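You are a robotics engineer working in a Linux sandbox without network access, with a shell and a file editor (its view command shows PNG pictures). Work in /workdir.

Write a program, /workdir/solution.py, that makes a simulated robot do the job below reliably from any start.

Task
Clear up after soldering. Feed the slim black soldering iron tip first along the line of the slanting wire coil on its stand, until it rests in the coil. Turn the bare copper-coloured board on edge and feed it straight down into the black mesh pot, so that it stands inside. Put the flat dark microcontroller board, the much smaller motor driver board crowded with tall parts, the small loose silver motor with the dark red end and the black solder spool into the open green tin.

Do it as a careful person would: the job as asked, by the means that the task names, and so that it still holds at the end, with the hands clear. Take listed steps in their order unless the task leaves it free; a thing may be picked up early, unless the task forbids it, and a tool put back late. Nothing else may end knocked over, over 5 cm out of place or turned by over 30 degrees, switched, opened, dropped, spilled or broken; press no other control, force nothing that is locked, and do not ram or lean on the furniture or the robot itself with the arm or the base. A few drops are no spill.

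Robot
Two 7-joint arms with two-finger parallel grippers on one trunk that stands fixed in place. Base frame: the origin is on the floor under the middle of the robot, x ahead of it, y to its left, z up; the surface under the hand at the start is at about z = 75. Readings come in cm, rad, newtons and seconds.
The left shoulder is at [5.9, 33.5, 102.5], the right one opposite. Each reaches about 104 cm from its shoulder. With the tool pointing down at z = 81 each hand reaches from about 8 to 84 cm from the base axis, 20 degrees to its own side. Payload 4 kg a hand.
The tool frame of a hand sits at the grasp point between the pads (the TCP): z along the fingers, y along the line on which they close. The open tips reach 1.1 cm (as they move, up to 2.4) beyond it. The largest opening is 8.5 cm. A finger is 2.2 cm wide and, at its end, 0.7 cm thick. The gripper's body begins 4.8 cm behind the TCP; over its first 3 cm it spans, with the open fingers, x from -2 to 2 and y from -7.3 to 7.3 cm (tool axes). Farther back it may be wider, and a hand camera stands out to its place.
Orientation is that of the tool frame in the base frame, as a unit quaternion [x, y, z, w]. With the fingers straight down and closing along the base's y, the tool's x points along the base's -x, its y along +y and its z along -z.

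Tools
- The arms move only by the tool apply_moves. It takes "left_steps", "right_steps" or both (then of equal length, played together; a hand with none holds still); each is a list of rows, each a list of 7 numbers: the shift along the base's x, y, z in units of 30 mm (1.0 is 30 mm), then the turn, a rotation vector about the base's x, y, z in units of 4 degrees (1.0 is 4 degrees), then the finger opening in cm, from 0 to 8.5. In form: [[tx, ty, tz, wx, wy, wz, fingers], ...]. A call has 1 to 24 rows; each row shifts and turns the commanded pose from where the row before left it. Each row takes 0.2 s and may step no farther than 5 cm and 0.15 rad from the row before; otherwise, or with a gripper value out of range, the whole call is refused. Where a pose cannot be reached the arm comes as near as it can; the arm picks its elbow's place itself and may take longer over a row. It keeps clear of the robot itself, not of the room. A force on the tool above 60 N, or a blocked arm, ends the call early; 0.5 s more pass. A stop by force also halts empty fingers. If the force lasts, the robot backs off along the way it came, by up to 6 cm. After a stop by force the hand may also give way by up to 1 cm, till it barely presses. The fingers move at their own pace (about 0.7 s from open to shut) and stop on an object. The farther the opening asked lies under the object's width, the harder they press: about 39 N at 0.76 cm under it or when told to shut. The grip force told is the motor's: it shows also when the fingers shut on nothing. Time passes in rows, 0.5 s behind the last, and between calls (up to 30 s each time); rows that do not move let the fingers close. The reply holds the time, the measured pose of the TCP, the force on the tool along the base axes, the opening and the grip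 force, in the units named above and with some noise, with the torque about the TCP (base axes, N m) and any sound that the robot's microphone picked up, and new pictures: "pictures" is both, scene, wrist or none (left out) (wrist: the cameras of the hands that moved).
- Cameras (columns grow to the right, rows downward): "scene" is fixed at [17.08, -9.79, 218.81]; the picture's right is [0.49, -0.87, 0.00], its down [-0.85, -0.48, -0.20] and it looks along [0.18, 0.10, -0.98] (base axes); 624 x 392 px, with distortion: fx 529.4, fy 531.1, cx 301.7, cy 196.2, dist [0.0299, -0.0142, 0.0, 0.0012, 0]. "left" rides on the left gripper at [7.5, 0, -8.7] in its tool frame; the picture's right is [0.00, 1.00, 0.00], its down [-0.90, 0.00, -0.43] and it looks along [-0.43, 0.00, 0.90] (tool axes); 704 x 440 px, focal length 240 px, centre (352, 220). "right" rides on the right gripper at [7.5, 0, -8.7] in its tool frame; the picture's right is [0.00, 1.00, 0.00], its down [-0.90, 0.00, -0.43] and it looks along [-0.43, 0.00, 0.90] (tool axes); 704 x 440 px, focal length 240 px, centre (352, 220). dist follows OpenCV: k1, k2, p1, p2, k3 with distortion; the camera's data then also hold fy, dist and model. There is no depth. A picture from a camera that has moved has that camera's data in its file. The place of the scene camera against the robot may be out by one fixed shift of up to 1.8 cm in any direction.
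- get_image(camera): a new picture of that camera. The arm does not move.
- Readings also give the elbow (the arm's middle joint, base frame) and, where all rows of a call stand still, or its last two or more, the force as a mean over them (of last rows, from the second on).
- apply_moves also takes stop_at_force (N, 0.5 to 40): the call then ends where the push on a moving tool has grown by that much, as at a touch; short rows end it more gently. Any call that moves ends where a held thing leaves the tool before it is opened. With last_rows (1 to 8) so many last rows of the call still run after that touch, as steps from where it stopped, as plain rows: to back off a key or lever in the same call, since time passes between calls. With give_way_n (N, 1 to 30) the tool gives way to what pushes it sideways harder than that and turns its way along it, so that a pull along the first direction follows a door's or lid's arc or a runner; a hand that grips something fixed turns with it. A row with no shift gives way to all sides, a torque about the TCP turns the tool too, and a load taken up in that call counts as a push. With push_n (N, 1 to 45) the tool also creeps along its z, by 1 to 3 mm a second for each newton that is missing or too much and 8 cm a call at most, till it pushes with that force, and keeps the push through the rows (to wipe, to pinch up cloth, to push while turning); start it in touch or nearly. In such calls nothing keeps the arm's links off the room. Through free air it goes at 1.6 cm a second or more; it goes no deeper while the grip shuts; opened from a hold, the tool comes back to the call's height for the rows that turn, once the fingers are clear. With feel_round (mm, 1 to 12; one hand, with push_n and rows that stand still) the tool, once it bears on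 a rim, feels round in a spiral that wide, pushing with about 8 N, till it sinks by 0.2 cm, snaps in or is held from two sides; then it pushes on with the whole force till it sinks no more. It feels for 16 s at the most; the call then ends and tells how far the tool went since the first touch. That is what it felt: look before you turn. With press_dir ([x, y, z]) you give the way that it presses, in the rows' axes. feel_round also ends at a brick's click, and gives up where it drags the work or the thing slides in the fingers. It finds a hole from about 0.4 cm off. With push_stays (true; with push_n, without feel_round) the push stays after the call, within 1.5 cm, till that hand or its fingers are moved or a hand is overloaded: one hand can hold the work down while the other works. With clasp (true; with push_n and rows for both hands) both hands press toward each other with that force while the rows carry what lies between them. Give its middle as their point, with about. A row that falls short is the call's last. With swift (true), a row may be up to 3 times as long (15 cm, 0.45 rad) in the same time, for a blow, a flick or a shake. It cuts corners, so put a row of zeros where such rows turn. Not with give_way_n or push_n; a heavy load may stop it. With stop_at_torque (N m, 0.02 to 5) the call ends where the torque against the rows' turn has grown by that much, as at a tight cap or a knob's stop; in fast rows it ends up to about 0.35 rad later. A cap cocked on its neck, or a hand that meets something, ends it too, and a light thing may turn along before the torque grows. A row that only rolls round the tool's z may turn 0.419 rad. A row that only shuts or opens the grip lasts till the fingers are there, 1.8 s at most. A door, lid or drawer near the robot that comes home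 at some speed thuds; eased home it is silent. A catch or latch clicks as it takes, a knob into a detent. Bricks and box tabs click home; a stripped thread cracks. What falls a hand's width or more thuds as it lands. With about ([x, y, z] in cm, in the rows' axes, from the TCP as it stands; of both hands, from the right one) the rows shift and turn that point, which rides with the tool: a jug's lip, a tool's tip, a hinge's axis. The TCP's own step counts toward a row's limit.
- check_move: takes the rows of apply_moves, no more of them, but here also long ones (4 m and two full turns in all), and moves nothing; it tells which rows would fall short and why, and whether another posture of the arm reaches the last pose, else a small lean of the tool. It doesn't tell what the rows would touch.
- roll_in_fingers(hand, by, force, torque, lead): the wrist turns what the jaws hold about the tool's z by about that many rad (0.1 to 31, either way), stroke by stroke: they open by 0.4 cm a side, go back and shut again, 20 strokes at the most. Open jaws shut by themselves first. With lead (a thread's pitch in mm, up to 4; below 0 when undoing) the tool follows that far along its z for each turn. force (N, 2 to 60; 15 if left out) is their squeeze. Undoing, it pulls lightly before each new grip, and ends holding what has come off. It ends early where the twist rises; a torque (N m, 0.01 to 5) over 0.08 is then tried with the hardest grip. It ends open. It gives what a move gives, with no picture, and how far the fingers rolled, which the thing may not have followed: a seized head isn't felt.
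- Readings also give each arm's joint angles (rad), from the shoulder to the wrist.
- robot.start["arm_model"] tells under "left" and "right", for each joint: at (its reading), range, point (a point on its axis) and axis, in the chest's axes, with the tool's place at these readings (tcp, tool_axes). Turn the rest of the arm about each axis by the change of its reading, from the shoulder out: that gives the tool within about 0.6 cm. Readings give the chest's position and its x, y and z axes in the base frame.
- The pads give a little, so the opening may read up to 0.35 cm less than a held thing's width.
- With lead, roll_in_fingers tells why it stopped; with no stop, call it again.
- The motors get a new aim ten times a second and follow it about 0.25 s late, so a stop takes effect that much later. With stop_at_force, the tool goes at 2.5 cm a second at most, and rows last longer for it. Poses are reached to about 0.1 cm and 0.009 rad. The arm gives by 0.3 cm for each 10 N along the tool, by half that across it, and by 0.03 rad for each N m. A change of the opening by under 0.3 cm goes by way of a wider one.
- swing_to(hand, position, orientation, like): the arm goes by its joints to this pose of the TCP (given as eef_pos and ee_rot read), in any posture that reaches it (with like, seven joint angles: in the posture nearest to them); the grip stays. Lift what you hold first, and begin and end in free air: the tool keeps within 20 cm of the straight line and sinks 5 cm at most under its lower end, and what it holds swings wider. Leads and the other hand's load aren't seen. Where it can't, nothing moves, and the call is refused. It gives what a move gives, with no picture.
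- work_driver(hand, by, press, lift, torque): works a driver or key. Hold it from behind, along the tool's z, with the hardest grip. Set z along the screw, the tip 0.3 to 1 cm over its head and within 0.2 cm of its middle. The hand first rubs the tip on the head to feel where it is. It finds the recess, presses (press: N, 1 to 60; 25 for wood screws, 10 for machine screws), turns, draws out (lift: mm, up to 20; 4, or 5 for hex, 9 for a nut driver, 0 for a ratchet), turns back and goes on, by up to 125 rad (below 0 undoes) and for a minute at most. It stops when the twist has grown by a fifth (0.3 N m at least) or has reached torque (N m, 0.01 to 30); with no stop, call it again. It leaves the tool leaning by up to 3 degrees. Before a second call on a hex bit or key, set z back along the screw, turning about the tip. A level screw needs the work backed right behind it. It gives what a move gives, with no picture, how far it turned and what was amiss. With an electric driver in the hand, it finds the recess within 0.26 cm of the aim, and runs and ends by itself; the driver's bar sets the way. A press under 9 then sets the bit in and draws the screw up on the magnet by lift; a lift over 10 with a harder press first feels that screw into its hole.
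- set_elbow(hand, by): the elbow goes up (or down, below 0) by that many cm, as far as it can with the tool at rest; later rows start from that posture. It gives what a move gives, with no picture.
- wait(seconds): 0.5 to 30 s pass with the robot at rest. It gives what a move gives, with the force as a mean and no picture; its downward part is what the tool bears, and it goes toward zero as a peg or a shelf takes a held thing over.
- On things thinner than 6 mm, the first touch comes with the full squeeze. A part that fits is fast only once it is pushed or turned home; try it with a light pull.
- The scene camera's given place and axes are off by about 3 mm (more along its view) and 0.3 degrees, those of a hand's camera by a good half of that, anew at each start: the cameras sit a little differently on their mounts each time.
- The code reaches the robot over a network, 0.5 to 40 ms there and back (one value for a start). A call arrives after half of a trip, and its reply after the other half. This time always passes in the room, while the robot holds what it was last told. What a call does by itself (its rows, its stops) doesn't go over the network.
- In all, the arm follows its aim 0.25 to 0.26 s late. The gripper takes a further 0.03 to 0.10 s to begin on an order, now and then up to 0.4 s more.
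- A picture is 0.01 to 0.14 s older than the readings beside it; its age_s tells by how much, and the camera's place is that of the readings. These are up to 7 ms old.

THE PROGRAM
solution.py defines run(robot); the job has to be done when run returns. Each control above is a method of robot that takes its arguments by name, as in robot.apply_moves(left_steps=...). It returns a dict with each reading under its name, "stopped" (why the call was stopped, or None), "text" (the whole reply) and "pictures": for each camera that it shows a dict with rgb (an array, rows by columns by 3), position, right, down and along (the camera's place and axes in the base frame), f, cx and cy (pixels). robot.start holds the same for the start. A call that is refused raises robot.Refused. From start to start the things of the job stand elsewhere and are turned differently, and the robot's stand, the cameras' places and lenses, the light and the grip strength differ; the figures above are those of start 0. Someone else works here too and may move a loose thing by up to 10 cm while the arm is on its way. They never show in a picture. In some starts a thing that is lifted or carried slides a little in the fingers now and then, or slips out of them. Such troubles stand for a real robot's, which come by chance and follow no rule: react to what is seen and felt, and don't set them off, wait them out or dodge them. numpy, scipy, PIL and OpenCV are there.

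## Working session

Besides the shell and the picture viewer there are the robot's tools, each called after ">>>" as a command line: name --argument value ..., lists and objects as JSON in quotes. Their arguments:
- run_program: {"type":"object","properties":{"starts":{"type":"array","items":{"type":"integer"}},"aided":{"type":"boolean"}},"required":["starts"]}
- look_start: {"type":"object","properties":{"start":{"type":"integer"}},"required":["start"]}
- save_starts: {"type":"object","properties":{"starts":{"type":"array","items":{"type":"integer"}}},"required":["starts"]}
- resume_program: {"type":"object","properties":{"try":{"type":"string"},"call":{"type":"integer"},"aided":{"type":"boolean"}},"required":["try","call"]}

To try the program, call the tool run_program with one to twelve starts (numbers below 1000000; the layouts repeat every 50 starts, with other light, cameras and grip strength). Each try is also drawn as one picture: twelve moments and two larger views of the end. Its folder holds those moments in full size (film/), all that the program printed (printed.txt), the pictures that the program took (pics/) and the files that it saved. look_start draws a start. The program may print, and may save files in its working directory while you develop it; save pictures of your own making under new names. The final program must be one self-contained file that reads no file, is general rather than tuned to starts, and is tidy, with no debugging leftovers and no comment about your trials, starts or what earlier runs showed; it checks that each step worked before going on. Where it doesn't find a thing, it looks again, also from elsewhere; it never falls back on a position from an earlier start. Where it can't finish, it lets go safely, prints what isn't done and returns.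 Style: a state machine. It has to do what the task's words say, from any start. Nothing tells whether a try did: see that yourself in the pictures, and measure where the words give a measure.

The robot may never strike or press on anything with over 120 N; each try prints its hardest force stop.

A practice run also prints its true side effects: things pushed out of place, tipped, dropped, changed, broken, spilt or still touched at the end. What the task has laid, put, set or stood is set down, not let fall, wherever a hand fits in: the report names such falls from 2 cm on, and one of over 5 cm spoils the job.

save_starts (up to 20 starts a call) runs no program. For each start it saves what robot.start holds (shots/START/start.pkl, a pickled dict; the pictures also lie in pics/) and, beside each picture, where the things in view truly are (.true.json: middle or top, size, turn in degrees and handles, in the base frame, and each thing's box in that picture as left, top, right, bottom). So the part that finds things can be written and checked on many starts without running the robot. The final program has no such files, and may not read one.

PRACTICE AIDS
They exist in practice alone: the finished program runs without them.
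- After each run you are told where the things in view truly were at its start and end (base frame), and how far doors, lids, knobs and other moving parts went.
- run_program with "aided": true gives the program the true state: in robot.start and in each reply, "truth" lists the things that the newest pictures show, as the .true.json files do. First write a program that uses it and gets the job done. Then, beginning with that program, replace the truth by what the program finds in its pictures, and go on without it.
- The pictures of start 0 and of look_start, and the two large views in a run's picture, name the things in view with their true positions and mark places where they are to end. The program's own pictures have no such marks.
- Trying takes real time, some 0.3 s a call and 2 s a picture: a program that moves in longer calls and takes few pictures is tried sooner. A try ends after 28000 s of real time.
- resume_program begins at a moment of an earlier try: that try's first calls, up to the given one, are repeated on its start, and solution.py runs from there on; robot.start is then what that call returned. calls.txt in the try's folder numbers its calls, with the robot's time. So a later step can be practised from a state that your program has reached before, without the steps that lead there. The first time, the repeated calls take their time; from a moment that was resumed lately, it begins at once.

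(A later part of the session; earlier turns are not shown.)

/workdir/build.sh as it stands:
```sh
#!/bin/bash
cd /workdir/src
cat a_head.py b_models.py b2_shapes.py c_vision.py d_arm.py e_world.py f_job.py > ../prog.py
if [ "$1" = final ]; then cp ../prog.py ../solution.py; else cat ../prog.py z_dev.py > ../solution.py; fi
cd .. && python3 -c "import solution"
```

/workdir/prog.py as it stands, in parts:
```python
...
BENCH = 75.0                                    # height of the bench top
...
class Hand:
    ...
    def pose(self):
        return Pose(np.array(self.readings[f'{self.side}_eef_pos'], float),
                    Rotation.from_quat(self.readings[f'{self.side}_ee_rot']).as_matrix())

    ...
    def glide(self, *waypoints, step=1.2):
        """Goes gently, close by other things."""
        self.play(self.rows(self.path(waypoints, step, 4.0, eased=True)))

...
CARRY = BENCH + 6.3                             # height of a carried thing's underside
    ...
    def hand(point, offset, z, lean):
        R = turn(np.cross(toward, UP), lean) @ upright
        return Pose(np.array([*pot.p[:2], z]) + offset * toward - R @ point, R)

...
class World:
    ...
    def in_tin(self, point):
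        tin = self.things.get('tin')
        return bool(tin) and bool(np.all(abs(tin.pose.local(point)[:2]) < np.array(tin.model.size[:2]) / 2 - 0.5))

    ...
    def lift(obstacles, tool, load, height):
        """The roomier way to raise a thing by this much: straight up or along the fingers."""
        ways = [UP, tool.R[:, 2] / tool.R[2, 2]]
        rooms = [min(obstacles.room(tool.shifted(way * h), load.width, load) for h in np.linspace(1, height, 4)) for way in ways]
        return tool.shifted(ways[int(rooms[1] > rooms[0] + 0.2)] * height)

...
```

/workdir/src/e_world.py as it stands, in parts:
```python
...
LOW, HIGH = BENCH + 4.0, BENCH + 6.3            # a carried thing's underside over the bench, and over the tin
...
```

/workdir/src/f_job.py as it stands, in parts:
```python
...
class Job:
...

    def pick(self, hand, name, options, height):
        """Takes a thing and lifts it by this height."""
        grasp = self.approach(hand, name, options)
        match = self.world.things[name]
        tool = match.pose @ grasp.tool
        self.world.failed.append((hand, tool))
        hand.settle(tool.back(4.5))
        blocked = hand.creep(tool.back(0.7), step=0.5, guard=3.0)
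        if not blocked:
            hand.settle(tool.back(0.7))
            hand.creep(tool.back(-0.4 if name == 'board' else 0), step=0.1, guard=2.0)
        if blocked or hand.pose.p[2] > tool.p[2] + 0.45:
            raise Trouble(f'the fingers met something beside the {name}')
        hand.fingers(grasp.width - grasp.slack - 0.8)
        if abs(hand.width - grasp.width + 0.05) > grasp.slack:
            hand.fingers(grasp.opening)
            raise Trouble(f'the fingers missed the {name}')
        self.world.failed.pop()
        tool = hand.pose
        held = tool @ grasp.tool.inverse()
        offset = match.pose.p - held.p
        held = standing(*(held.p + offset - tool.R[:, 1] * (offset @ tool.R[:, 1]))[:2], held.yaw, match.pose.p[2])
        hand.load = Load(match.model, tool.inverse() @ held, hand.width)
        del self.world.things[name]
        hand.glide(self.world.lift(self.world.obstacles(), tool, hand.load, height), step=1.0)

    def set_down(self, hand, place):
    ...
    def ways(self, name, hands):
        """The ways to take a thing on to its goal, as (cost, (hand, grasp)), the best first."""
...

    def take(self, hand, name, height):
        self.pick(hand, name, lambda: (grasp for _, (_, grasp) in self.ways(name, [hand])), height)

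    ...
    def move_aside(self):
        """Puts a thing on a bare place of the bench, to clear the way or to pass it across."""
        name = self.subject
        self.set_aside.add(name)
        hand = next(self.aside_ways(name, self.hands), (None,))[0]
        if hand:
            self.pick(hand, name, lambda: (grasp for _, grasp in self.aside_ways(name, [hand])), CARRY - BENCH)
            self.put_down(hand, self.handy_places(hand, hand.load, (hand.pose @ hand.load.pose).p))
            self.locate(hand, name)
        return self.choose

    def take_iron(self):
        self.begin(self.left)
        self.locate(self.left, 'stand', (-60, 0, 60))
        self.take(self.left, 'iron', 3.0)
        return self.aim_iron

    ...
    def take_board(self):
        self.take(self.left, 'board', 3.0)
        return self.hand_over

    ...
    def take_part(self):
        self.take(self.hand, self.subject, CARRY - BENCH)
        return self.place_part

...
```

```bash
cd /workdir && cat src/e_world.py
```

```text
# ---------------------------------------------------------------- what is known, and planning

PARTS = ('controller', 'spool', 'driver', 'motor')          # what goes into the tin, the largest first
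HOVER = 10.0                                    # a grasp begins this far back along the fingers
LOW, HIGH = BENCH + 4.0, BENCH + 6.3            # a carried thing's underside over the bench, and over the tin
RELEASE = 0.6                                   # how far the fingers open to let a thing go
BEFORE_COIL = (-2.15, 3.05, 0.0)                # ahead, rise and tilt of the iron, see coil_pose
SEATED = (1.8, -2.4, 3.0)
SLOTS = {'controller': (-4.4, 0.6), 'spool': (5.3, 0.0), 'driver': (1.6, 3.6), 'motor': (1.4, 3.4)}     # on either side of the tin's long axis


def model_of(name):
    return next(model for model in MODELS if model.name == name)


def crowding(room):
    """What it costs to pass something this closely."""
    return np.where(room < 0.1, np.inf, 2.5 * np.maximum(0.0, 1.3 - room) ** 2)


def coil_pose(stand, ahead, rise, tilt, side=0.0, roll=0.0):
    """The iron with its shoulder this far ahead of, above and beside the coil's mouth, and flatter than the coil by `tilt`."""
    top = turn(COIL_AXIS, roll) @ np.cross(COIL_AXIS, [0, 1, 0])
    R = turn([0, 1, 0], tilt) @ np.column_stack([-COIL_AXIS, np.cross(top, -COIL_AXIS), top])
    return stand @ Pose(COIL_MOUTH + (-ahead, side, rise) - R @ SHOULDER, R)


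def leaning_board(pot, azimuth, foot):
    """The board in the pot with its foot this far off the middle, leaning on the wall on that side."""
    reach = np.sqrt(POT_RADIUS ** 2 - 2.5 ** 2)
    lean = np.arcsin((reach - np.clip(foot, -reach, reach)) / 6.6)
    up, across = heading(azimuth) * np.sin(lean) + UP * np.cos(lean), heading(azimuth + 90)
    middle = np.array([*pot.p[:2], POT_FLOOR]) + foot * heading(azimuth) + 3.3 * up
    return Pose(middle, np.column_stack([across, up, np.cross(across, up)]))


def pot_poses(pot, load, azimuth, side):
    """The hand's way with the board: over the pot, down in it, the foot set off the middle, and the top tipped to the wall."""
    upright = pointing_down(azimuth)
    toward = side * upright[:, 1]
    foot = np.array([np.clip(load.pose.p[0], -0.4, 0.4), 0, load.pose.apply(corners(bounds(load.model)))[:, 2].max()])

    def hand(point, offset, z, lean):
        R = turn(np.cross(toward, UP), lean) @ upright
        return Pose(np.array([*pot.p[:2], z]) + offset * toward - R @ point, R)

    return (hand(foot, 0.2, POT_RIM + 1.5, 0), hand(foot, 0.2, POT_FLOOR + 2.5, 0), hand(foot, 1.0, POT_FLOOR + 0.8, 4.5),
            hand([0, 0, tip_reach(0.8)], 1.75, POT_FLOOR + 6.15, 13.5))


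def load_of(match, grasp):
    return Load(match.model, grasp.tool.inverse(), grasp.width)


class World:
    """Where the things are thought to be, and what the hands can do among them."""

    def __init__(self):
        self.things = {}                        # name -> Match
        self.clutter = np.zeros((0, 3))         # points on everything else that rises from the bench
        self.litter = np.zeros((0, 2))          # and on the outlines of all else that lies on it
        self.free_spots = np.zeros((0, 2))      # bare places on the bench
        self.fallen = set()                     # names of the things that may have tumbled
        self.failed = []                        # (hand, tool pose) of grasps that came to nothing

    def obstacles(self, without=(), extra=()):
        return Obstacles([m for name, m in self.things.items() if name not in without] + list(extra), self.clutter)

    def failures(self, hand, tool, within):
        return sum(other is hand and tool.resembles(pose, within) for other, pose in self.failed)

    def in_tin(self, point):
        tin = self.things.get('tin')
        return bool(tin) and bool(np.all(abs(tin.pose.local(point)[:2]) < np.array(tin.model.size[:2]) / 2 - 0.5))

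    def floor_at(self, name, point):
        return TIN_FLOOR if name != 'tin' and self.in_tin(point) else BENCH

    def seated_iron(self):
        return Match(model_of('iron'), coil_pose(self.things['stand'].pose, *SEATED), 1.0)

    def unclaimed(self, name):
        """Tells the places that no other small thing takes up."""
        def allowed(xs, ys):
            free = np.ones(xs.shape, bool)
            for other, match in self.things.items():
                if other != name and other in (*PARTS, 'stand') and name in PARTS:
                    free &= np.hypot(xs - match.pose.p[0], ys - match.pose.p[1]) > 0.45 * min(match.model.size[:2]) + 0.8
            return free
        return allowed

    def matches(self, name, evidence, floor, count, within=lambda xs, ys: True):
        """Matches for a thing in each of its resting positions; a tumbled one counts only where the bench was bare."""
        unclaimed = self.unclaimed(name)
        for model in MODELS:
            if model.name == name and (name in self.fallen or not model.tumbled):
                found = evidence.search(model, floor, count, lambda xs, ys: unclaimed(xs, ys) & within(xs, ys))
                yield from (m for m in found if not model.tumbled or np.sum(np.hypot(*(self.litter - m.pose.p[:2]).T) < 2.5) < 40)

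    def candidates(self, name, evidence, count):
        """The likely places of a thing, the likeliest first; clutter and the fringes of the work area are less likely."""
        def odds(match):
            return match.odds * min(1, match.seen / 0.8)

        def doubt(match):
            x, y, _ = match.pose.p
            cluttered = np.sum(np.linalg.norm(self.clutter - match.pose.p, axis=1) < 5) > 40
            return 0.4 * max(ramp(x, 74, 88), ramp(abs(y), 58, 68), cluttered)

        likely = [match for match in self.matches(name, evidence, BENCH, count) if odds(match) > 0.5]
        return sorted(likely, key=lambda match: -odds(match) * (1 - doubt(match)))[:count]

    def spot(self, name, views, around, radius):
        """The best match for a thing within this radius."""
        half = radius + model_of(name).radius + 1.5
        evidence = Evidence(views, (*(around[:2] - half), *(around[:2] + half)), 14 if radius < 5 else 8)
        rough = self.matches(name, evidence, self.floor_at(name, around), 1, lambda xs, ys: np.hypot(xs - around[0], ys - around[1]) < radius)
        found = [evidence.polish(m.model, *m.pose.p[:2], m.pose.yaw, self.floor_at(name, m.pose.p), thorough=True) for m in rough]
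        return max((m for m in found if m.seen > 0.45), key=lambda m: (m.sure and not m.model.tumbled, m.odds), default=None)

    def covered(self, place, views):
        """Whether something lies on this place of the tin's floor."""
        evidence = Evidence(views, (*(place[:2] - 3), *(place[:2] + 3)), 8)
        plane, points = evidence.plane(TIN_FLOOR + 1), place[:2] + circle(0.8)
        return evidence.grid.sample(plane['green'], points).mean() < 0.6 * evidence.grid.sample(plane['seen'], points).mean()

    def update(self, match):
        """Takes a new sighting; tells how far the thing is from where it was thought to be."""
        old = self.things.get(match.model.name)
        if old is None or old.model is not match.model:
            self.things[match.model.name] = match
            return np.inf
        turned = wrap(match.pose.yaw - old.pose.yaw, match.model.period) if match.model.period else 0.0
        pose = standing(*match.pose.p[:2], old.pose.yaw + turned, match.pose.p[2])
        self.things[match.model.name] = replace(match, pose=pose)
        return float(np.linalg.norm(pose.p - old.pose.p) + abs(np.radians(turned)) * max(match.model.size) / 2)

    def map_clutter(self, views, evidence):
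        """Notes what else is on the bench, and where it is bare."""
        cloud = stereo_points(views)
        plane = evidence.plane(BENCH + 0.3)
        rows, cols = np.nonzero(np.hypot(plane['edge'], plane['edge45']) > 0.45)
        litter = np.column_stack([evidence.grid.xs[cols], evidence.grid.ys[rows], np.full(len(rows), BENCH)])
        for match in self.things.values():
            cloud = cloud[solid_distance(match.model, match.pose.local(cloud)) > 2.0]
            litter = litter[solid_distance(match.model, match.pose.local(litter)) > 2.0]
        hull = cv2.convexHull(np.array([m.pose.p[:2] for m in self.things.values()], np.float32))

        def inset(points):
            return np.array([cv2.pointPolygonTest(hull, point, True) for point in points[:, :2].tolist()])

        tree = cKDTree(cloud)
        bodies = connected_components(tree.sparse_distance_matrix(tree, 1.5, output_type='coo_matrix'))[1]
        solid = (tree.query_ball_point(cloud, 3.0, return_length=True) > 20) & (np.bincount(bodies)[bodies] > 120)
        aloft = (cloud[:, 2] > BENCH + 5) & (inset(cloud) < -12)
        propellers = [m.pose.apply(SURFACES[m.model]) for m in evidence.search(model_of('propeller'), count=2) if m.sure]
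        self.clutter = np.vstack([cloud[solid | aloft], *propellers])
        self.litter = litter[:, :2]
        spots = np.mgrid[36.0:72:2, -30:45:2].reshape(2, -1).T
        bare = cKDTree(self.litter).query_ball_point(spots, 4.5, return_length=True) < 12
        self.free_spots = spots[bare & (inset(spots) > 1.0)]

    def route(self, hand, goal, other_hand):
        """Waypoints that bring the hand to the goal clear of everything, or None."""
        start, obstacles = hand.pose, Obstacles(self.things.values(), self.clutter, other_hand.body())
        opening = hand.load.width if hand.load else max(hand.width, hand.aim)
        ends = [(pose, obstacles.room(pose, opening, hand.load) - 0.1) for pose in (start, goal)]
        floor = min(LOW, *(lowest_point(pose, opening, hand.load) for pose in (start, goal))) - 0.4

        def passable(pose, margin):
            needed = min(margin, *(room + 0.2 * (pose.gap(end) @ np.array([1, 0.15])) for end, room in ends))
            return lowest_point(pose, opening, hand.load) > floor and obstacles.room(pose, opening, hand.load) >= needed

        def at(pose, z):
            return pose.shifted((z - pose.p[2]) * UP)

        top = max(start.p[2], goal.p[2])
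        detours = [[], [Pose(start.p, goal.R)], [Pose(goal.p, start.R)]]
        for z in top + np.array([0.0, 1, 3, 6, 10, 15]):
            detours += [[at(start, z)], [at(goal, z)], [at(start, z), at(goal, z)]]
            if hand.load and start.p[2] + 1 < z < top + 4:
                detours += [[at(pose, start.p[2]), at(pose, z), at(goal, z)] for pose in hand.between(start, goal, 3.5, 180)[:-1]]
        for x, y, z in itertools.product((42, 52), hand.sign * np.array([8, 20, 34]), (top, top + 5, top + 11)):
            hub = np.array([x, y, z], float)
            detours += [[Pose(hub, start.R)], [Pose(hub, goal.R)], [Pose(hub, start.R), Pose(hub, goal.R)],
                        [start.back(6), Pose(hub, start.R), Pose(hub, goal.R), goal.back(6)]]

        def effort(vias):
            """The length of a way; with a load, which should not have far to fall, its high stretches count for more."""
            chain, weight = [start, *vias, goal], 0.5 if hand.load else 0
            base = min(start.p[2], goal.p[2])
            return sum((a.gap(b)[0] + 1) * (1 + weight * ((a.p[2] + b.p[2]) / 2 - base)) for a, b in zip(chain, chain[1:]))

        detours = sorted((v for v in detours if all(np.isfinite(hand.strain(pose)) for pose in v)), key=effort)
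        checks = 0
        for margin, vias in itertools.product((2.0, 0.9), detours):
            chain = [start, *vias, goal]
            if all(passable(pose, margin) for a, b in zip(chain, chain[1:]) for pose in hand.between(a, b, 1.2, 5)):
                if hand.can_follow(chain[1:]):
                    return chain[1:]
                checks += 1
                if checks > 7:
                    break
        return None

    def look_poses(self, hand, point, distance, azimuth):
        """Poses that put a point in the clear part of the picture, the best first."""
        obstacles, options = self.obstacles(), []
        asides = (0.45, -0.45) if hand.load else (0,)
        for offset, pitch, extra, aside in itertools.product((0, 25, -25, 50, -50, 90, -90), (0, 15, -15, 30, 45), (0, 5, 12), asides):
            R = pointing_down(azimuth + offset, pitch)
            pose = Pose(point - R @ (CAMERA.p + (distance + extra) * unit([-0.16, aside, 1])), R)
            options.append((abs(offset) / 50 + abs(pitch) / 25 + extra / 6 + hand.strain(pose), pose))
        return (pose for _, pose in by_cost(options)
                if obstacles.room(pose, 8.5, hand.load) > 2.0 and lowest_point(pose, 0.0, hand.load) > HIGH - 0.1)

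    @staticmethod
    def lift(obstacles, tool, load, height):
        """The roomier way to raise a thing by this much: straight up or along the fingers."""
        ways = [UP, tool.R[:, 2] / tool.R[2, 2]]
        rooms = [min(obstacles.room(tool.shifted(way * h), load.width, load) for h in np.linspace(1, height, 4)) for way in ways]
        return tool.shifted(ways[int(rooms[1] > rooms[0] + 0.2)] * height)

    def picks(self, hands, match, obstacles):
        """The ways in which these hands can take a thing, as (cost, (hand, grasp)), the best first."""
        def strain(way):
            hand, grasp = way
            tool = match.pose @ grasp.tool
            return hand.strain(tool) + hand.strain(tool.back(HOVER)) + (0.5 if hand.side == 'right' else 0) + self.failures(hand, tool, 4)

        def tightness(way):
            tool, opening = match.pose @ way[1].tool, way[1].opening
            cost = crowding(obstacles.room(tool.back(HOVER), opening) - 0.7)
            return cost + crowding(min(obstacles.room(tool.back(d), opening) for d in (0, 1.5, 3, 6)))

        ways = by_cost((grasp.cost, (hand, grasp)) for hand in hands for grasp in grasps_of(match.model))
        return cheapest_first(cheapest_first(ways, strain), tightness)

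    @staticmethod
    def place_cost(hand, load, place, obstacles):
        """What it takes to lower a load straight down to this place and open the fingers."""
        tool = place @ load.pose.inverse()
        cost = hand.strain(tool) + hand.strain(tool.back(HOVER))
        if np.isinf(cost):
            return cost
        rooms = [obstacles.room(tool.shifted(h * UP), min(load.width + RELEASE, 8.5), load) for h in (0, 2, 4, 6)]
        return cost + 0.1 * crowding(min(rooms))

    def tin_places(self, hand, load, caution=0.4):
        """The free places in the tin for a load, as (cost, pose), the best first; `caution` is the weight of room."""
        tin, obstacles = self.things['tin'].pose, self.obstacles(without=[load.model.name])
        grid, levels = Grid(-24, -22, 24, 22, 5), np.arange(0, 9, 0.25)
        gaps = obstacles.gaps(tin, grid, levels)
        spots = np.mgrid[-6.4:6.5:0.2, -4.4:4.5:0.2].reshape(2, -1).T
        detours = 0.35 * load.model.radius * np.hypot(*(np.array([spots[:, 0], abs(spots[:, 1])]).T - SLOTS[load.model.name]).T)
        for name in PARTS[:PARTS.index(load.model.name)]:
            if name not in self.things or not self.in_tin(self.things[name].pose.p):
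                detours += np.maximum(5 - np.linalg.norm(spots - SLOTS[name], axis=1), 0)
        spots, detours = spots[np.argsort(detours)], np.sort(detours)
        strides = np.array([1, grid.shape[1], grid.shape[0] * grid.shape[1]])
        starts = np.round((spots - grid.origin) * grid.per_cm).astype(int) @ strides[:2]
        bodies = SURFACES[load.model], load.pose.local(finger_points(round(min(load.width + RELEASE, 8.5), 1)))

        def rooms(body, chosen, skip=1):
            cells = np.floor(body * (grid.per_cm, grid.per_cm, 4) + (0.5, 0.5, 0)).astype(int)
            offsets = np.unique(cells[(cells[:, 2] >= 0) & (cells[:, 2] < len(levels))] @ strides)
            return gaps.ravel()[starts[chosen, None] + offsets[::skip]].min(axis=1)

        for rise in (0, 1.5):                   # on the floor, or else with a finger or an edge over the flat controller
            options = []
            for yaw in range(0, 360, 15 if load.model.round else 45):
                lying = standing(0, 0, yaw, TIN_FLOOR - BENCH + rise)
                thing, fingers = map(lying.apply, bodies)
                open_spots = np.flatnonzero(rooms(np.vstack([thing, fingers]), np.arange(len(spots)), 12) > 0.1)[:600]
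                tight = crowding(rooms(thing, open_spots) - 0.1) + 0.5 * crowding(rooms(fingers, open_spots))
                costs = detours[open_spots] + caution * tight + 3 * rise
                options += [(costs[k], tin @ lying.shifted([*spots[open_spots[k]], 0])) for k in np.argsort(costs)[:3]]
            yield from cheapest_first(by_cost(options), lambda place: self.place_cost(hand, load, place, obstacles))

    def bench_places(self, hand, load, near):
        """Bare places on the bench for a load, well away from the other things, the best first."""
        name = load.model.name
        obstacles = self.obstacles(without=[name], extra=[self.seated_iron()] if name != 'iron' and 'stand' in self.things else [])
        gaps = cKDTree(obstacles.points[obstacles.points[:, 2] < BENCH + 14, :2]).query(self.free_spots)[0]
        gaps = gaps - np.hypot(*load.model.size[:2]) / 2
        ranks = np.linalg.norm(self.free_spots - near[:2], axis=1) / 10 + np.maximum(4 - gaps, 0)
        for k in np.argsort(ranks):
            if gaps[k] > -1.5:
                places = [standing(*self.free_spots[k], yaw) for yaw in range(0, 360, 30)]
                turns = by_cost((hand.pose.gap(place @ load.pose.inverse())[1] / 180, place) for place in places)
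                options = cheapest_first(turns, lambda place: 3 * self.place_cost(hand, load, place, obstacles))
                yield from (place for cost, place in itertools.islice(options, 6) if cost < 3.5)

    def feed_cost(self, hand, load, roll):
        """What it takes to feed the iron into the coil, with the hand rolled about the coil's line."""
        obstacles, stand = self.obstacles(without=['iron', 'stand']), self.things['stand'].pose
        tools = [coil_pose(stand, *key, roll=roll) @ load.pose.inverse()
                 for key in ((2.6, -2.4, 2), (1.1, -0.4, 9), (-0.9, 1.2, 9), (-2.9, 4.1, 0))]
        room = min(obstacles.room(tool, 2.4, load) for tool in [*tools, tools[0].back(4)])
        return abs(roll) / 25 + crowding(room) + sum(hand.strain(tool) for tool in tools) / 2

    def meetings(self, giver, taker, overlap):
        """Poses in which the giving hand can hold the board out to the other: low and far from the bench's edge first."""
        obstacles, options = self.obstacles(), []
        front = np.min(self.free_spots[:, 0], initial=np.inf)
        for spot, z, swing in itertools.product(self.free_spots[::2], BENCH + np.array([6.5, 9, 12, 16]), (0, 20, -20)):
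            give, take = hand_over_poses(np.array([*spot, z]), swing, giver.load, overlap)
            strain = giver.strain(give) + giver.strain(give.back(6)) + taker.strain(take) + taker.strain(take.back(7))
            risk = (z - BENCH) / 3 + ramp(spot[0] - front, 8, 0) + self.failures(taker, take, 7)
            options.append((risk + strain + abs(swing) / 40 + give.gap(giver.pose)[0] / 30, (give, take)))
        return (give for _, (give, take) in by_cost(options)
                if lowest_point(give, 6.5, giver.load) > BENCH + 1.5
                and min(obstacles.room(give.back(d), 6.5, giver.load) for d in (0, 6)) > 2.5
                and min(obstacles.room(take.back(d), 2.0) for d in (0, 7)) > 2.5)

    def pot_ways(self, hand):
        """The ways to stand the board in the pot, as (azimuth, side), the best first."""
        obstacles, options = self.obstacles(without=['pot']), []
        for way in itertools.product(range(-120, 151, 15), (1, -1)):
            poses = pot_poses(self.things['pot'].pose, hand.load, *way)
            room = min(obstacles.room(pose, 0.8) for pose in poses)
            options.append((abs(way[0]) / 90 + sum(map(hand.strain, poses)) / 2 + float(crowding(room - 0.5)), way))
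        return (way for _, way in by_cost(options))


def hand_over_poses(centre, swing, load, overlap):
    """Both hands' poses with the board between them, its free end raised toward the right."""
    board = load.pose
    end = -np.sign(board.R[:, 1] @ -UP)         # the end that points away from the giving hand's wrist
    toward = turn(UP, swing) @ np.array([0, -np.cos(np.radians(40)), np.sin(np.radians(40))])
    across = unit(np.cross(end * toward, UP))
    R = np.column_stack([across, end * toward, np.cross(across, end * toward)])
    giver = Pose(centre, R) @ board.inverse()
    return giver, taking_pose(giver @ board, end, overlap)


def taking_pose(board, end, overlap):
    """The pose that takes one end of the board by its faces."""
    z = -end * board.R[:, 1]
    x = board.R[:, 0] * np.sign(board.R[0, 0])
    return Pose(board.apply([0, 0, 0.08]) - z * (3.3 - overlap + tip_reach(0.16)), np.column_stack([x, np.cross(z, x), z]))
```

```bash
cd /workdir && cat src/d_arm.py src/a_head.py
```

```text
# ---------------------------------------------------------------- the hands

USUAL_POSTURE = [0.0, 0.3, 0.0, 1.3, 0.0, 1.5, 0.0]         # joint angles in rad: elbow up, camera ahead


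class Trouble(Exception):
    """A step went wrong and has to be taken up again."""


class Dropped(Trouble):
    def __init__(self, match):
        super().__init__(f'the {match.model.name} left the fingers')
        self.match = match


def swing_and_azimuth(R):
    """Splits tool axes into the lean from straight down (a rotation vector) and the turn about the vertical."""
    size = np.hypot(R[0, 2], R[1, 2])
    swing = np.array([R[1, 2], -R[0, 2], 0.0]) * np.arctan2(size, -R[2, 2]) / max(size, 1e-9)
    return swing, bearing(cv2.Rodrigues(-swing)[0] @ R[:, 0])


def perch(y):
    """A pose high over the bench, where an arm has room to change its posture."""
    return Pose(np.array([47.0, np.clip(y, -34, 34), 114.0]), pointing_down(0))


class Hand:
    """One arm with its gripper and camera."""

    def __init__(self, robot, side, readings):
        self.robot, self.side, self.readings = robot, side, readings
        self.sign = 1 if side == 'left' else -1
        self.shoulder = np.array([5.9, 33.5 * self.sign, 102.5])
        self.home = Pose(np.array([40.0, 42.0 * self.sign, 106.0]), pointing_down(0))
        self.aim = 8.5                          # the opening last asked for
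        self.load = None
        self.mount = Pose(np.zeros(3))
        self.bench_colour = np.full(3, 40.0)

    @property
    def pose(self):
        return Pose(np.array(self.readings[f'{self.side}_eef_pos'], float),
                    Rotation.from_quat(self.readings[f'{self.side}_ee_rot']).as_matrix())

    @property
    def width(self):
        return float(np.clip(self.readings[f'{self.side}_grip_width'], 0, 8.5))

    @property
    def winding(self):
        """How far the shoulder has turned round or the wrist has flipped over; from 1 on it hampers the arm."""
        q = self.readings[f'{self.side}_joint angles']
        return max(abs(q[0]), abs(q[4]) if q[5] < -0.3 else 0) / 1.9

    def body(self):
        """Points on the hand and on what it holds."""
        points = [edge_points(gripper_boxes(round(self.width, 1)), 1.2)]
        if self.load:
            points.append(self.load.pose.apply(SURFACES[self.load.model]))
        return self.pose.apply(np.vstack(points))

    def outward(self, pose):
        """From the shoulder to the wrist."""
        return pose.back(31).p - self.shoulder

    def azimuth(self, pose):
        """The camera side's azimuth, counted so that it never passes the wrist's stop."""
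        arm = bearing(self.outward(pose))
        return arm + wrap(swing_and_azimuth(pose.R)[1] - arm)

    def strain(self, pose):
        """How near a pose lies to the arm's limits; infinite beyond them."""
        arm = self.outward(pose)
        span = np.linalg.norm(arm)
        twist = abs(self.azimuth(pose) - bearing(arm))
        if not 25 < span < 71.5 or twist > 150:
            return np.inf
        dip = np.degrees(np.arccos((span ** 2 + 31.4 ** 2 - 42.1 ** 2) / (2 * span * 31.4)))
        forearm = turn([-arm[1], arm[0], 0], dip) @ arm / span
        bend = np.degrees(np.arccos(np.clip(forearm @ pose.R[:, 2], -1, 1)))
        if bend > 110:
            return np.inf
        return float(ramp(span, 65, 71.5) + ramp(twist, 90, 150) + ramp(bend, 95, 110) + ramp(bend, 20, 0))

    def between(self, a, b, step, angle, eased=False):
        """Poses from a to b, no farther apart than this step and angle."""
        swings = [swing_and_azimuth(pose.R)[0] for pose in (a, b)]
        first, last = self.azimuth(a), self.azimuth(b)
        total = np.degrees(np.linalg.norm(swings[1] - swings[0])) + abs(last - first)
        count = max(np.linalg.norm(b.p - a.p) / step, total / angle, 1e-3)
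        shares = np.linspace(0, 1, int(np.ceil(count * (1.5 if eased else 1))) + 1)[1:]
        if eased:
            shares = shares ** 2 * (3 - 2 * shares)
        return [Pose(a.p + (b.p - a.p) * t, cv2.Rodrigues(swings[0] * (1 - t) + swings[1] * t)[0]
                     @ pointing_down(first + (last - first) * t)) for t in shares]

    def rows(self, poses):
        chain = [self.pose, *poses]
        return [[*map(float, (b.p - a.p) / 3), *map(float, np.degrees(Rotation.from_matrix(b.R @ a.R.T).as_rotvec()) / 4),
                 float(self.aim)] for a, b in zip(chain, chain[1:])]

    def can_follow(self, waypoints):
        """Asks the robot whether the arm gets through these poses."""
        try:
            reply = self.robot.check_move(**{f'{self.side}_steps': self.rows(self.path(waypoints, 40, 50)[:24])})
        except self.robot.Refused:
            return False
        return not reply.get(f'{self.side} hand would fall short')

    def play(self, rows, guard=None):
        """Plays rows; tells whether the guard force ended them."""
        for first in range(0, len(rows), 24):
            options = {'stop_at_force': guard} if guard else {}
            reply = self.robot.apply_moves(**{f'{self.side}_steps': rows[first:first + 24]}, **options)
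            self.readings.update(reply)
            stopped = reply['stopped'] or ''
            emptied = 'held thing left' in stopped
            if self.load and (emptied or self.width < self.aim + min(0.2, self.load.width / 2)):
                load, self.load = self.load, None
                raise Dropped(Match(load.model, self.pose @ load.pose, 0.0))
            if self.load and self.width < self.load.width - 0.55:
                self.load = replace(self.load, width=self.width)
                raise Trouble(f'the {self.load.model.name} has turned in the fingers')
            if emptied:
                break
            if stopped and guard:
                return True
            if stopped:
                raise Trouble(f'the {self.side} arm was stopped')
        return False

    def path(self, waypoints, step, angle, eased=False):
        chain = [self.pose, *waypoints]
        return [pose for a, b in zip(chain, chain[1:]) for pose in self.between(a, b, step, angle, eased)]

    def move(self, *waypoints):
        """Goes through free air."""
        step, angle = (3.0, 7.0) if self.load else (4.5, 8.0)
        self.play(self.rows(self.path(waypoints, step, angle, eased=True)))
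        distance, angle = self.pose.gap(waypoints[-1])
        if distance > 1.2 or angle > 5:
            raise Trouble(f'the {self.side} arm fell short')

    def swing(self, goal):
        """Goes by the joints into the arm's usual posture, if the robot finds a way there."""
        with contextlib.suppress(self.robot.Refused):
            self.readings.update(self.robot.swing_to(hand=self.side, position=goal.p.tolist(), like=USUAL_POSTURE,
                                                     orientation=Rotation.from_matrix(goal.R).as_quat().tolist()))

    def untwist(self, height):
        """Goes to this height while the last joint turns to the middle of its range."""
        here, twist = self.pose, np.degrees(self.readings[f'{self.side}_joint angles'][6]) * self.sign
        self.play(self.rows([Pose(here.p + (height - here.p[2]) * t * UP, here.R @ turn(UP, -twist * t))
                             for t in np.linspace(0, 1, 25)[1:]]))

    def settle(self, goal, tolerance=0.08):
        """Takes out the small error that a move leaves."""
        for _ in range(3):
            distance, angle = self.pose.gap(goal)
            if distance > tolerance or angle > 5 * tolerance:
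                self.play(self.rows([*self.between(self.pose, goal, 1.0, 3.0), goal]))

    def glide(self, *waypoints, step=1.2):
        """Goes gently, close by other things."""
        self.play(self.rows(self.path(waypoints, step, 4.0, eased=True)))

    def creep(self, *waypoints, step, guard):
        """Goes slowly and stops at a touch; tells whether it did."""
        return self.play(self.rows([*self.path(waypoints, step, 2.0), waypoints[-1]]), guard)

    def fingers(self, opening):
        self.aim = float(np.clip(opening, 0, 8.5))
        self.play(self.rows([self.pose] * 3))

    def let_go(self, spare):
        self.load = None
        self.fingers(self.width + spare)

    def look(self):
        picture = self.robot.get_image(camera=self.side)['pictures'][self.side]
        return View(picture, self.mount, self.bench_colour, self.width, self.load)

"""Clears the bench after soldering.

The iron is fed into the coil of its stand, the copper board is stood in the mesh pot, and the
controller, the driver board, the motor and the spool are set into the tin. Everything is found
with the two hand cameras. Lengths are in cm, in the base frame; angles are in degrees unless
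a name says otherwise.
"""
import contextlib
import functools
import heapq
import itertools
from dataclasses import dataclass, field, replace

import cv2
import numpy as np
from scipy import ndimage
from scipy.optimize import least_squares, minimize
from scipy.sparse.csgraph import connected_components
from scipy.spatial import cKDTree
from scipy.spatial.transform import Rotation

BENCH = 75.0                                    # height of the bench top
WORK_AREA = (28.0, -68.0, 92.0, 68.0)           # x0, y0, x1, y1 of all that the hands can reach
UP = np.array([0.0, 0.0, 1.0])


# ---------------------------------------------------------------- geometry

def unit(v):
    v = np.asarray(v, float)
    return v / np.linalg.norm(v)


def wrap(angle, period=360.0):
    return (angle + period / 2) % period - period / 2


def turn(axis, angle):
    """Rotation matrix for a turn about an axis."""
    return cv2.Rodrigues(unit(axis) * np.radians(angle))[0]


def heading(angle):
    return np.array([np.cos(np.radians(angle)), np.sin(np.radians(angle)), 0.0])


def bearing(v):
    return float(np.degrees(np.arctan2(v[1], v[0])))


def ramp(x, low, high):
    return np.minimum(np.maximum((x - low) / (high - low), 0), 1)


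def cheapest_first(options, surcharge):
    """Yields (cost, option) by rising cost, and works out the dear part of a cost only where it matters.

    The options come as (cost, option), by rising cost; those with no finite cost are left out.
    """
    judged = []
    for count, (cost, option) in enumerate(options):
        while judged and judged[0][0] <= cost:
            yield heapq.heappop(judged)[::2]
        if np.isfinite(cost):
            heapq.heappush(judged, (cost + surcharge(option), count, option))
    yield from (entry[::2] for entry in sorted(judged) if np.isfinite(entry[0]))


def by_cost(options):
    return sorted((option for option in options if np.isfinite(option[0])), key=lambda option: option[0])


@dataclass(frozen=True)
class Pose:
    p: np.ndarray
    R: np.ndarray = field(default_factory=lambda: np.eye(3))

    def __matmul__(self, other):
        return Pose(self.p + self.R @ other.p, self.R @ other.R)

    def inverse(self):
        return Pose(-self.R.T @ self.p, self.R.T)

    def apply(self, points):
        return np.asarray(points, float) @ self.R.T + self.p

    def local(self, points):
        return (np.asarray(points, float) - self.p) @ self.R

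    def shifted(self, by):
        return Pose(self.p + by, self.R)

    def back(self, distance):
        """The pose drawn back along its own z."""
        return self.shifted(-distance * self.R[:, 2])

    def gap(self, other):
        """Distance and angle to another pose."""
        angle = np.arccos(min(1.0, max(-1.0, (np.sum(self.R * other.R) - 1) / 2)))
        return float(np.linalg.norm(self.p - other.p)), float(np.degrees(angle))

    def resembles(self, other, within):
        """Whether another pose is this near; five degrees count as a centimetre."""
        distance, angle = self.gap(other)
        return distance + angle / 5 < within

    @property
    def yaw(self):
        return bearing(self.R[:, 0])


def standing(x, y, yaw, z=BENCH):
    """Pose of a thing that rests on a level surface."""
    return Pose(np.array([x, y, z], float), turn(UP, yaw))


def pointing_down(azimuth, pitch=0.0, roll=0.0):
    """Tool axes with the camera side toward `azimuth`; a positive pitch tips the fingers that way."""
    level = np.column_stack([heading(azimuth), heading(azimuth - 90), -UP])
    return level @ turn([0, 1, 0], pitch) @ turn([1, 0, 0], roll)
```

```bash
cd /workdir && python3 - <<'E'
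from tools.ed import *
sub('f_job.py','''    def pick(self, hand, name, options, height):
        """Takes a thing and lifts it by this height."""''','''    def pick(self, hand, name, options):
        """Takes a thing and lifts it."""''')
sub('f_job.py','''        del self.world.things[name]
        hand.glide(self.world.lift(''','''        del self.world.things[name]
        height = (HIGH if self.world.in_tin(match.pose.p) else LOW) - BENCH
        hand.glide(self.world.lift(''')
sub('f_job.py','''    def take(self, hand, name, height):
        self.pick(hand, name, lambda: (grasp for _, (_, grasp) in self.ways(name, [hand])), height)''','''    def take(self, hand, name):
        self.pick(hand, name, lambda: (grasp for _, (_, grasp) in self.ways(name, [hand])))''')
sub('f_job.py',", [hand])), CARRY - BENCH)",", [hand])))")
sub('f_job.py',"self.take(self.left, 'iron', 3.0)","self.take(self.left, 'iron')")
sub('f_job.py',"self.take(self.left, 'board', 3.0)","self.take(self.left, 'board')")
sub('f_job.py',"self.take(self.hand, self.subject, CARRY - BENCH)","self.take(self.hand, self.subject)")
E
./build.sh && python3 -m pyflakes prog.py; grep -n "above(" tools/*.py; cat tools/plan.py; cat tools/snap.py; diff <(sed -n 1,3000p dev/prog_038.py) prog.py | head -150
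```

```text
# offline dry run of the planner on true layouts
from tools.eye import *
from tools.lay2 import layout
class Fake:
    class Refused(Exception): pass
    start={'left_eef_pos':[40,42,106],'right_eef_pos':[40,-42,106],'left_ee_rot':[1,0,0,0],'right_ee_rot':[1,0,0,0],'left_grip_width':3,'right_grip_width':3,'left_joint angles':[0]*7,'right_joint angles':[0]*7}
    def check_move(s,**k): return {}
def put(h,p): h.readings[h.side+'_eef_pos']=p.p; h.readings[h.side+'_ee_rot']=Rotation.from_matrix(p.R).as_quat()
def desc(h,g,m):
    t=m.pose@g.tool; return f'{h.side[0]}{h.azimuth(t):.0f} p{np.degrees(np.arcsin(t.R[2,0])):.0f} r{np.degrees(np.arcsin(t.R[2,1])):.0f}'+(f' w{g.width}' if g.cost>=1.5 else '')
def clutter():
    c,_=pickle.load(open('runs/026_start4/clutter.pkl','rb')); c=c[cKDTree(c).query_ball_point(c,3.0,return_length=True)>20]
    m=model_of('propeller'); return np.vstack([c,standing(63.9,58.5,28.5).apply(SURFACES[m])])
def dry(s,seed=0):
    T=layout(s); J=Job(Fake()); W=J.world; t0=time.time(); rng=np.random.default_rng(seed)
    if 'pen pot' not in T and 'pen pot_top' in T: T['pen pot']=dict(centre=T['pen pot_top']['top'],yaw=0)
    if any(v not in T for v in TR.values()): return print(s,'incomplete')
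    for n in TR: W.things[n]=Match(model_of(n),standing(*tpose(T,n)),1)
    dx,dy=W.things['iron'].pose.p[:2]-(38.8,-8.8)
    W.clutter=clutter()+(dx,dy,0)
    among=cv2.convexHull(np.array([m.pose.p[:2] for m in W.things.values()],np.float32))
    W.free_spots=np.array([q for q in itertools.product(np.arange(36.0,60+dx,2),np.arange(-30.0,45,2)) if cv2.pointPolygonTest(among,q,True)>1.0])
    o=f'{s}: '
    for _ in range(20):
        try: st=J.choose().__name__
        except Trouble as e: o+=f'TROUBLE {J.step} {e}; '; J.setbacks[J.step]+=1; continue
        n=J.subject
        if st=='review': break
        if st=='choose': continue
        m=W.things[n]
        if st=='move_aside':
            J.set_aside.add(n); w=next(J.aside_ways(n,J.hands),None)
            if not w: o+=f'NOASIDE {n}; '; continue
            pl=next(J.handy_places(w[0],load_of(m,w[1]),m.pose.p)); W.things[n]=Match(m.model,pl,1); o+=f'ASIDE {n} {desc(*w,m)} {np.linalg.norm(pl.p-m.pose.p):.0f}cm; '; continue
        c,(h,g)=next(J.ways(n,[J.hand])); J.done.add(n)
        if c>1.5 or n in PARTS and abs(g.tool.R[2,2])<0.95: o+=f'{n[:3]} {c:.1f} {desc(h,g,m)}'
        else: o+=n[:1]
        if n=='iron': W.things[n]=W.seated_iron()
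        elif n=='board': del W.things[n]
        else:
            pc,pl=next(W.tin_places(h,load_of(m,g))); W.things[n]=Match(m.model,pl.shifted([*rng.normal(0,0.15,2),0]),1)
            if pc>3.0 or pl.p[2]>76 or n=="controller": o+=' @%.1f,%.1f,%.1f c%.1f'%(*W.things['tin'].pose.local(pl.p),pc)
        o+='; '
    print(o,f'{time.time()-t0:.0f}s',flush=True)
if __name__=='__main__':
    for s in sys.argv[1:]: dry(int(s))
from tools.eye import *
import solution as S
from tools.plan import Fake,put,desc
def snap(run,call):
    sn=pickle.load(open(f'runs/{run}/snaps.pkl','rb')); k=max(c for c in sn if c<=call); j=S.Job(Fake()); S.restore(j,sn[k][1]); return j
def topview(j,extra=None):
    im=np.full((900,700,3),30,np.uint8); px=lambda p:(int(350-p[1]*5),int(900-(p[0]-20)*5*2)) 
    px=lambda p:(int(350-p[1]*5.4),int(500-(p[0]-20)*5.4))
    im=im[:500]
    c=j.world.clutter
    for p in c[np.argsort(c[:,2])]: cv2.circle(im,px(p),1,[int(v) for v in cv2.applyColorMap(np.uint8([[np.clip((p[2]-75)*10,0,255)]]),cv2.COLORMAP_JET)[0,0]],-1)
    for m in j.world.things.values():
        for p in m.pose.apply(S.SURFACES[m.model]): cv2.circle(im,px(p),0,(255,255,255),-1)
    for p in j.world.free_spots: cv2.circle(im,px(p),0,(0,160,0),-1)
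    return im
if __name__=='__main__':
    ims=[topview(snap(*[a.split(':')[0],int(a.split(':')[1])])) for a in sys.argv[1:]]
    cv2.imwrite('v/top.png',mont(ims,2))
def snapq(run,call):
    j=snap(run,call)
    for n,h,q,p,r in pickle.load(open(f'runs/{run}/qs.pkl','rb')):
        if n<=call: j.left.readings.update({h+'_joint angles':q,h+'_eef_pos':p,h+'_ee_rot':r})
    for h in j.hands: h.readings[h.side+'_grip_width']=h.load.width if h.load else h.aim
    return j
269,271c269,271
<         patch('red', 0.65, [(-0.9, -0.3, 0.25, 0.6)], 0.7),
<         patch('blue', 0.3, [(-1.1, 0.0, -1.1, -0.75), (0.0, 1.5, 0.9, 1.15)]),
<         edges(0.3, [((-1.2, y), (1.5, y)) for y in (-1.2, 1.2)], 0.5),
---
>         patch('red', 0.65, [(-0.9, -0.3, 0.25, 0.6)], 0.4),
>         patch('blue', 0.3, [(-1.1, 0.0, -1.1, -0.75), (0.0, 1.5, 0.9, 1.15)], 0.3),
>         edges(0.3, [((-1.2, y), (1.5, y)) for y in (-1.2, 1.2)], 0.8),
275c275
<         stroke('brass', 2.4, [((-0.1, -0.5), (0.9, -0.2))], absent=True)), 360, 0.46),
---
>         stroke('brass', 2.4, [((-0.1, -0.5), (0.9, -0.2))], absent=True)), 360, 0.47),
1103c1103
< CARRY = BENCH + 6.3                             # height of a carried thing's underside
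---
> LOW, HIGH = BENCH + 4.0, BENCH + 6.3            # a carried thing's underside over the bench, and over the tin
1266c1266
<         floor = min(BENCH + 4, *(lowest_point(pose, opening, hand.load) for pose in (start, goal))) - 0.4
---
>         floor = min(LOW, *(lowest_point(pose, opening, hand.load) for pose in (start, goal))) - 0.4
1277c1277
<         for z in top + np.array([0.0, 3, 6, 10, 15]):
---
>         for z in top + np.array([0.0, 1, 3, 6, 10, 15]):
1278a1279,1280
>             if hand.load and start.p[2] + 1 < z < top + 4:
>                 detours += [[at(pose, start.p[2]), at(pose, z), at(goal, z)] for pose in hand.between(start, goal, 3.5, 180)[:-1]]
1285,1287c1287,1290
<             chain = [start, *vias, goal]
<             rise = max(pose.p[2] for pose in chain) - top
<             return sum(a.gap(b)[0] + 1 for a, b in zip(chain, chain[1:])) + (3 * rise if hand.load else 0)
---
>             """The length of a way; with a load, which should not have far to fall, its high stretches count for more."""
>             chain, weight = [start, *vias, goal], 0.5 if hand.load else 0
>             base = min(start.p[2], goal.p[2])
>             return sum((a.gap(b)[0] + 1) * (1 + weight * ((a.p[2] + b.p[2]) / 2 - base)) for a, b in zip(chain, chain[1:]))
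1310c1313
<                 if obstacles.room(pose, 8.5, hand.load) > 2.0 and lowest_point(pose, 0.0, hand.load) > CARRY - 0.1)
---
>                 if obstacles.room(pose, 8.5, hand.load) > 2.0 and lowest_point(pose, 0.0, hand.load) > HIGH - 0.1)
1398c1401
<         """Poses in which the giving hand can hold the board out to the other, the best first."""
---
>         """Poses in which the giving hand can hold the board out to the other: low and far from the bench's edge first."""
1399a1403
>         front = np.min(self.free_spots[:, 0], initial=np.inf)
1403,1404c1407,1408
<             cost = (z - BENCH) / 3 + abs(swing) / 40 + give.gap(giver.pose)[0] / 30 + strain + self.failures(taker, take, 7)
<             options.append((cost, (give, take)))
---
>             risk = (z - BENCH) / 3 + ramp(spot[0] - front, 8, 0) + self.failures(taker, take, 7)
>             options.append((risk + strain + abs(swing) / 40 + give.gap(giver.pose)[0] / 30, (give, take)))
1717,1718c1721,1722
<     def pick(self, hand, name, options, height):
<         """Takes a thing and lifts it by this height."""
---
>     def pick(self, hand, name, options):
>         """Takes a thing and lifts it."""
1740a1745
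>         height = (HIGH if self.world.in_tin(match.pose.p) else LOW) - BENCH
1768,1769c1773,1774
<     def above(hand, place):
<         return (place @ hand.load.pose.inverse()).shifted((CARRY - place.p[2]) * UP)
---
>     def above(hand, place, height):
>         return (place @ hand.load.pose.inverse()).shifted((height - place.p[2]) * UP)
1774c1779
<         place = self.first_reached(hand, places, lambda place: self.above(hand, place))
---
>         place = self.first_reached(hand, places, lambda place: self.above(hand, place, LOW))
1807,1808c1812,1813
<     def take(self, hand, name, height):
<         self.pick(hand, name, lambda: (grasp for _, (_, grasp) in self.ways(name, [hand])), height)
---
>     def take(self, hand, name):
>         self.pick(hand, name, lambda: (grasp for _, (_, grasp) in self.ways(name, [hand])))
1921c1926
<             self.pick(hand, name, lambda: (grasp for _, grasp in self.aside_ways(name, [hand])), CARRY - BENCH)
---
>             self.pick(hand, name, lambda: (grasp for _, grasp in self.aside_ways(name, [hand])))
1929c1934
<         self.take(self.left, 'iron', 3.0)
---
>         self.take(self.left, 'iron')
2004c2009
<         self.take(self.left, 'board', 3.0)
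---
>         self.take(self.left, 'board')
2067c2072
<         self.take(self.hand, self.subject, CARRY - BENCH)
---
>         self.take(self.hand, self.subject)
2075c2080
<             _, place = self.first_reached(hand, places, lambda found: self.above(hand, found[1]))
---
>             _, place = self.first_reached(hand, places, lambda found: self.above(hand, found[1], HIGH))
2091c2096
<             if lowest_point(hand.pose, hand.width, hand.load) < CARRY - 0.5 or not hand.load and hand.pose.p[2] < BENCH + 20:
---
>             if lowest_point(hand.pose, hand.width, hand.load) < LOW - 0.5 or not hand.load and hand.pose.p[2] < BENCH + 20:
python3.13: No module named pyflakes
```

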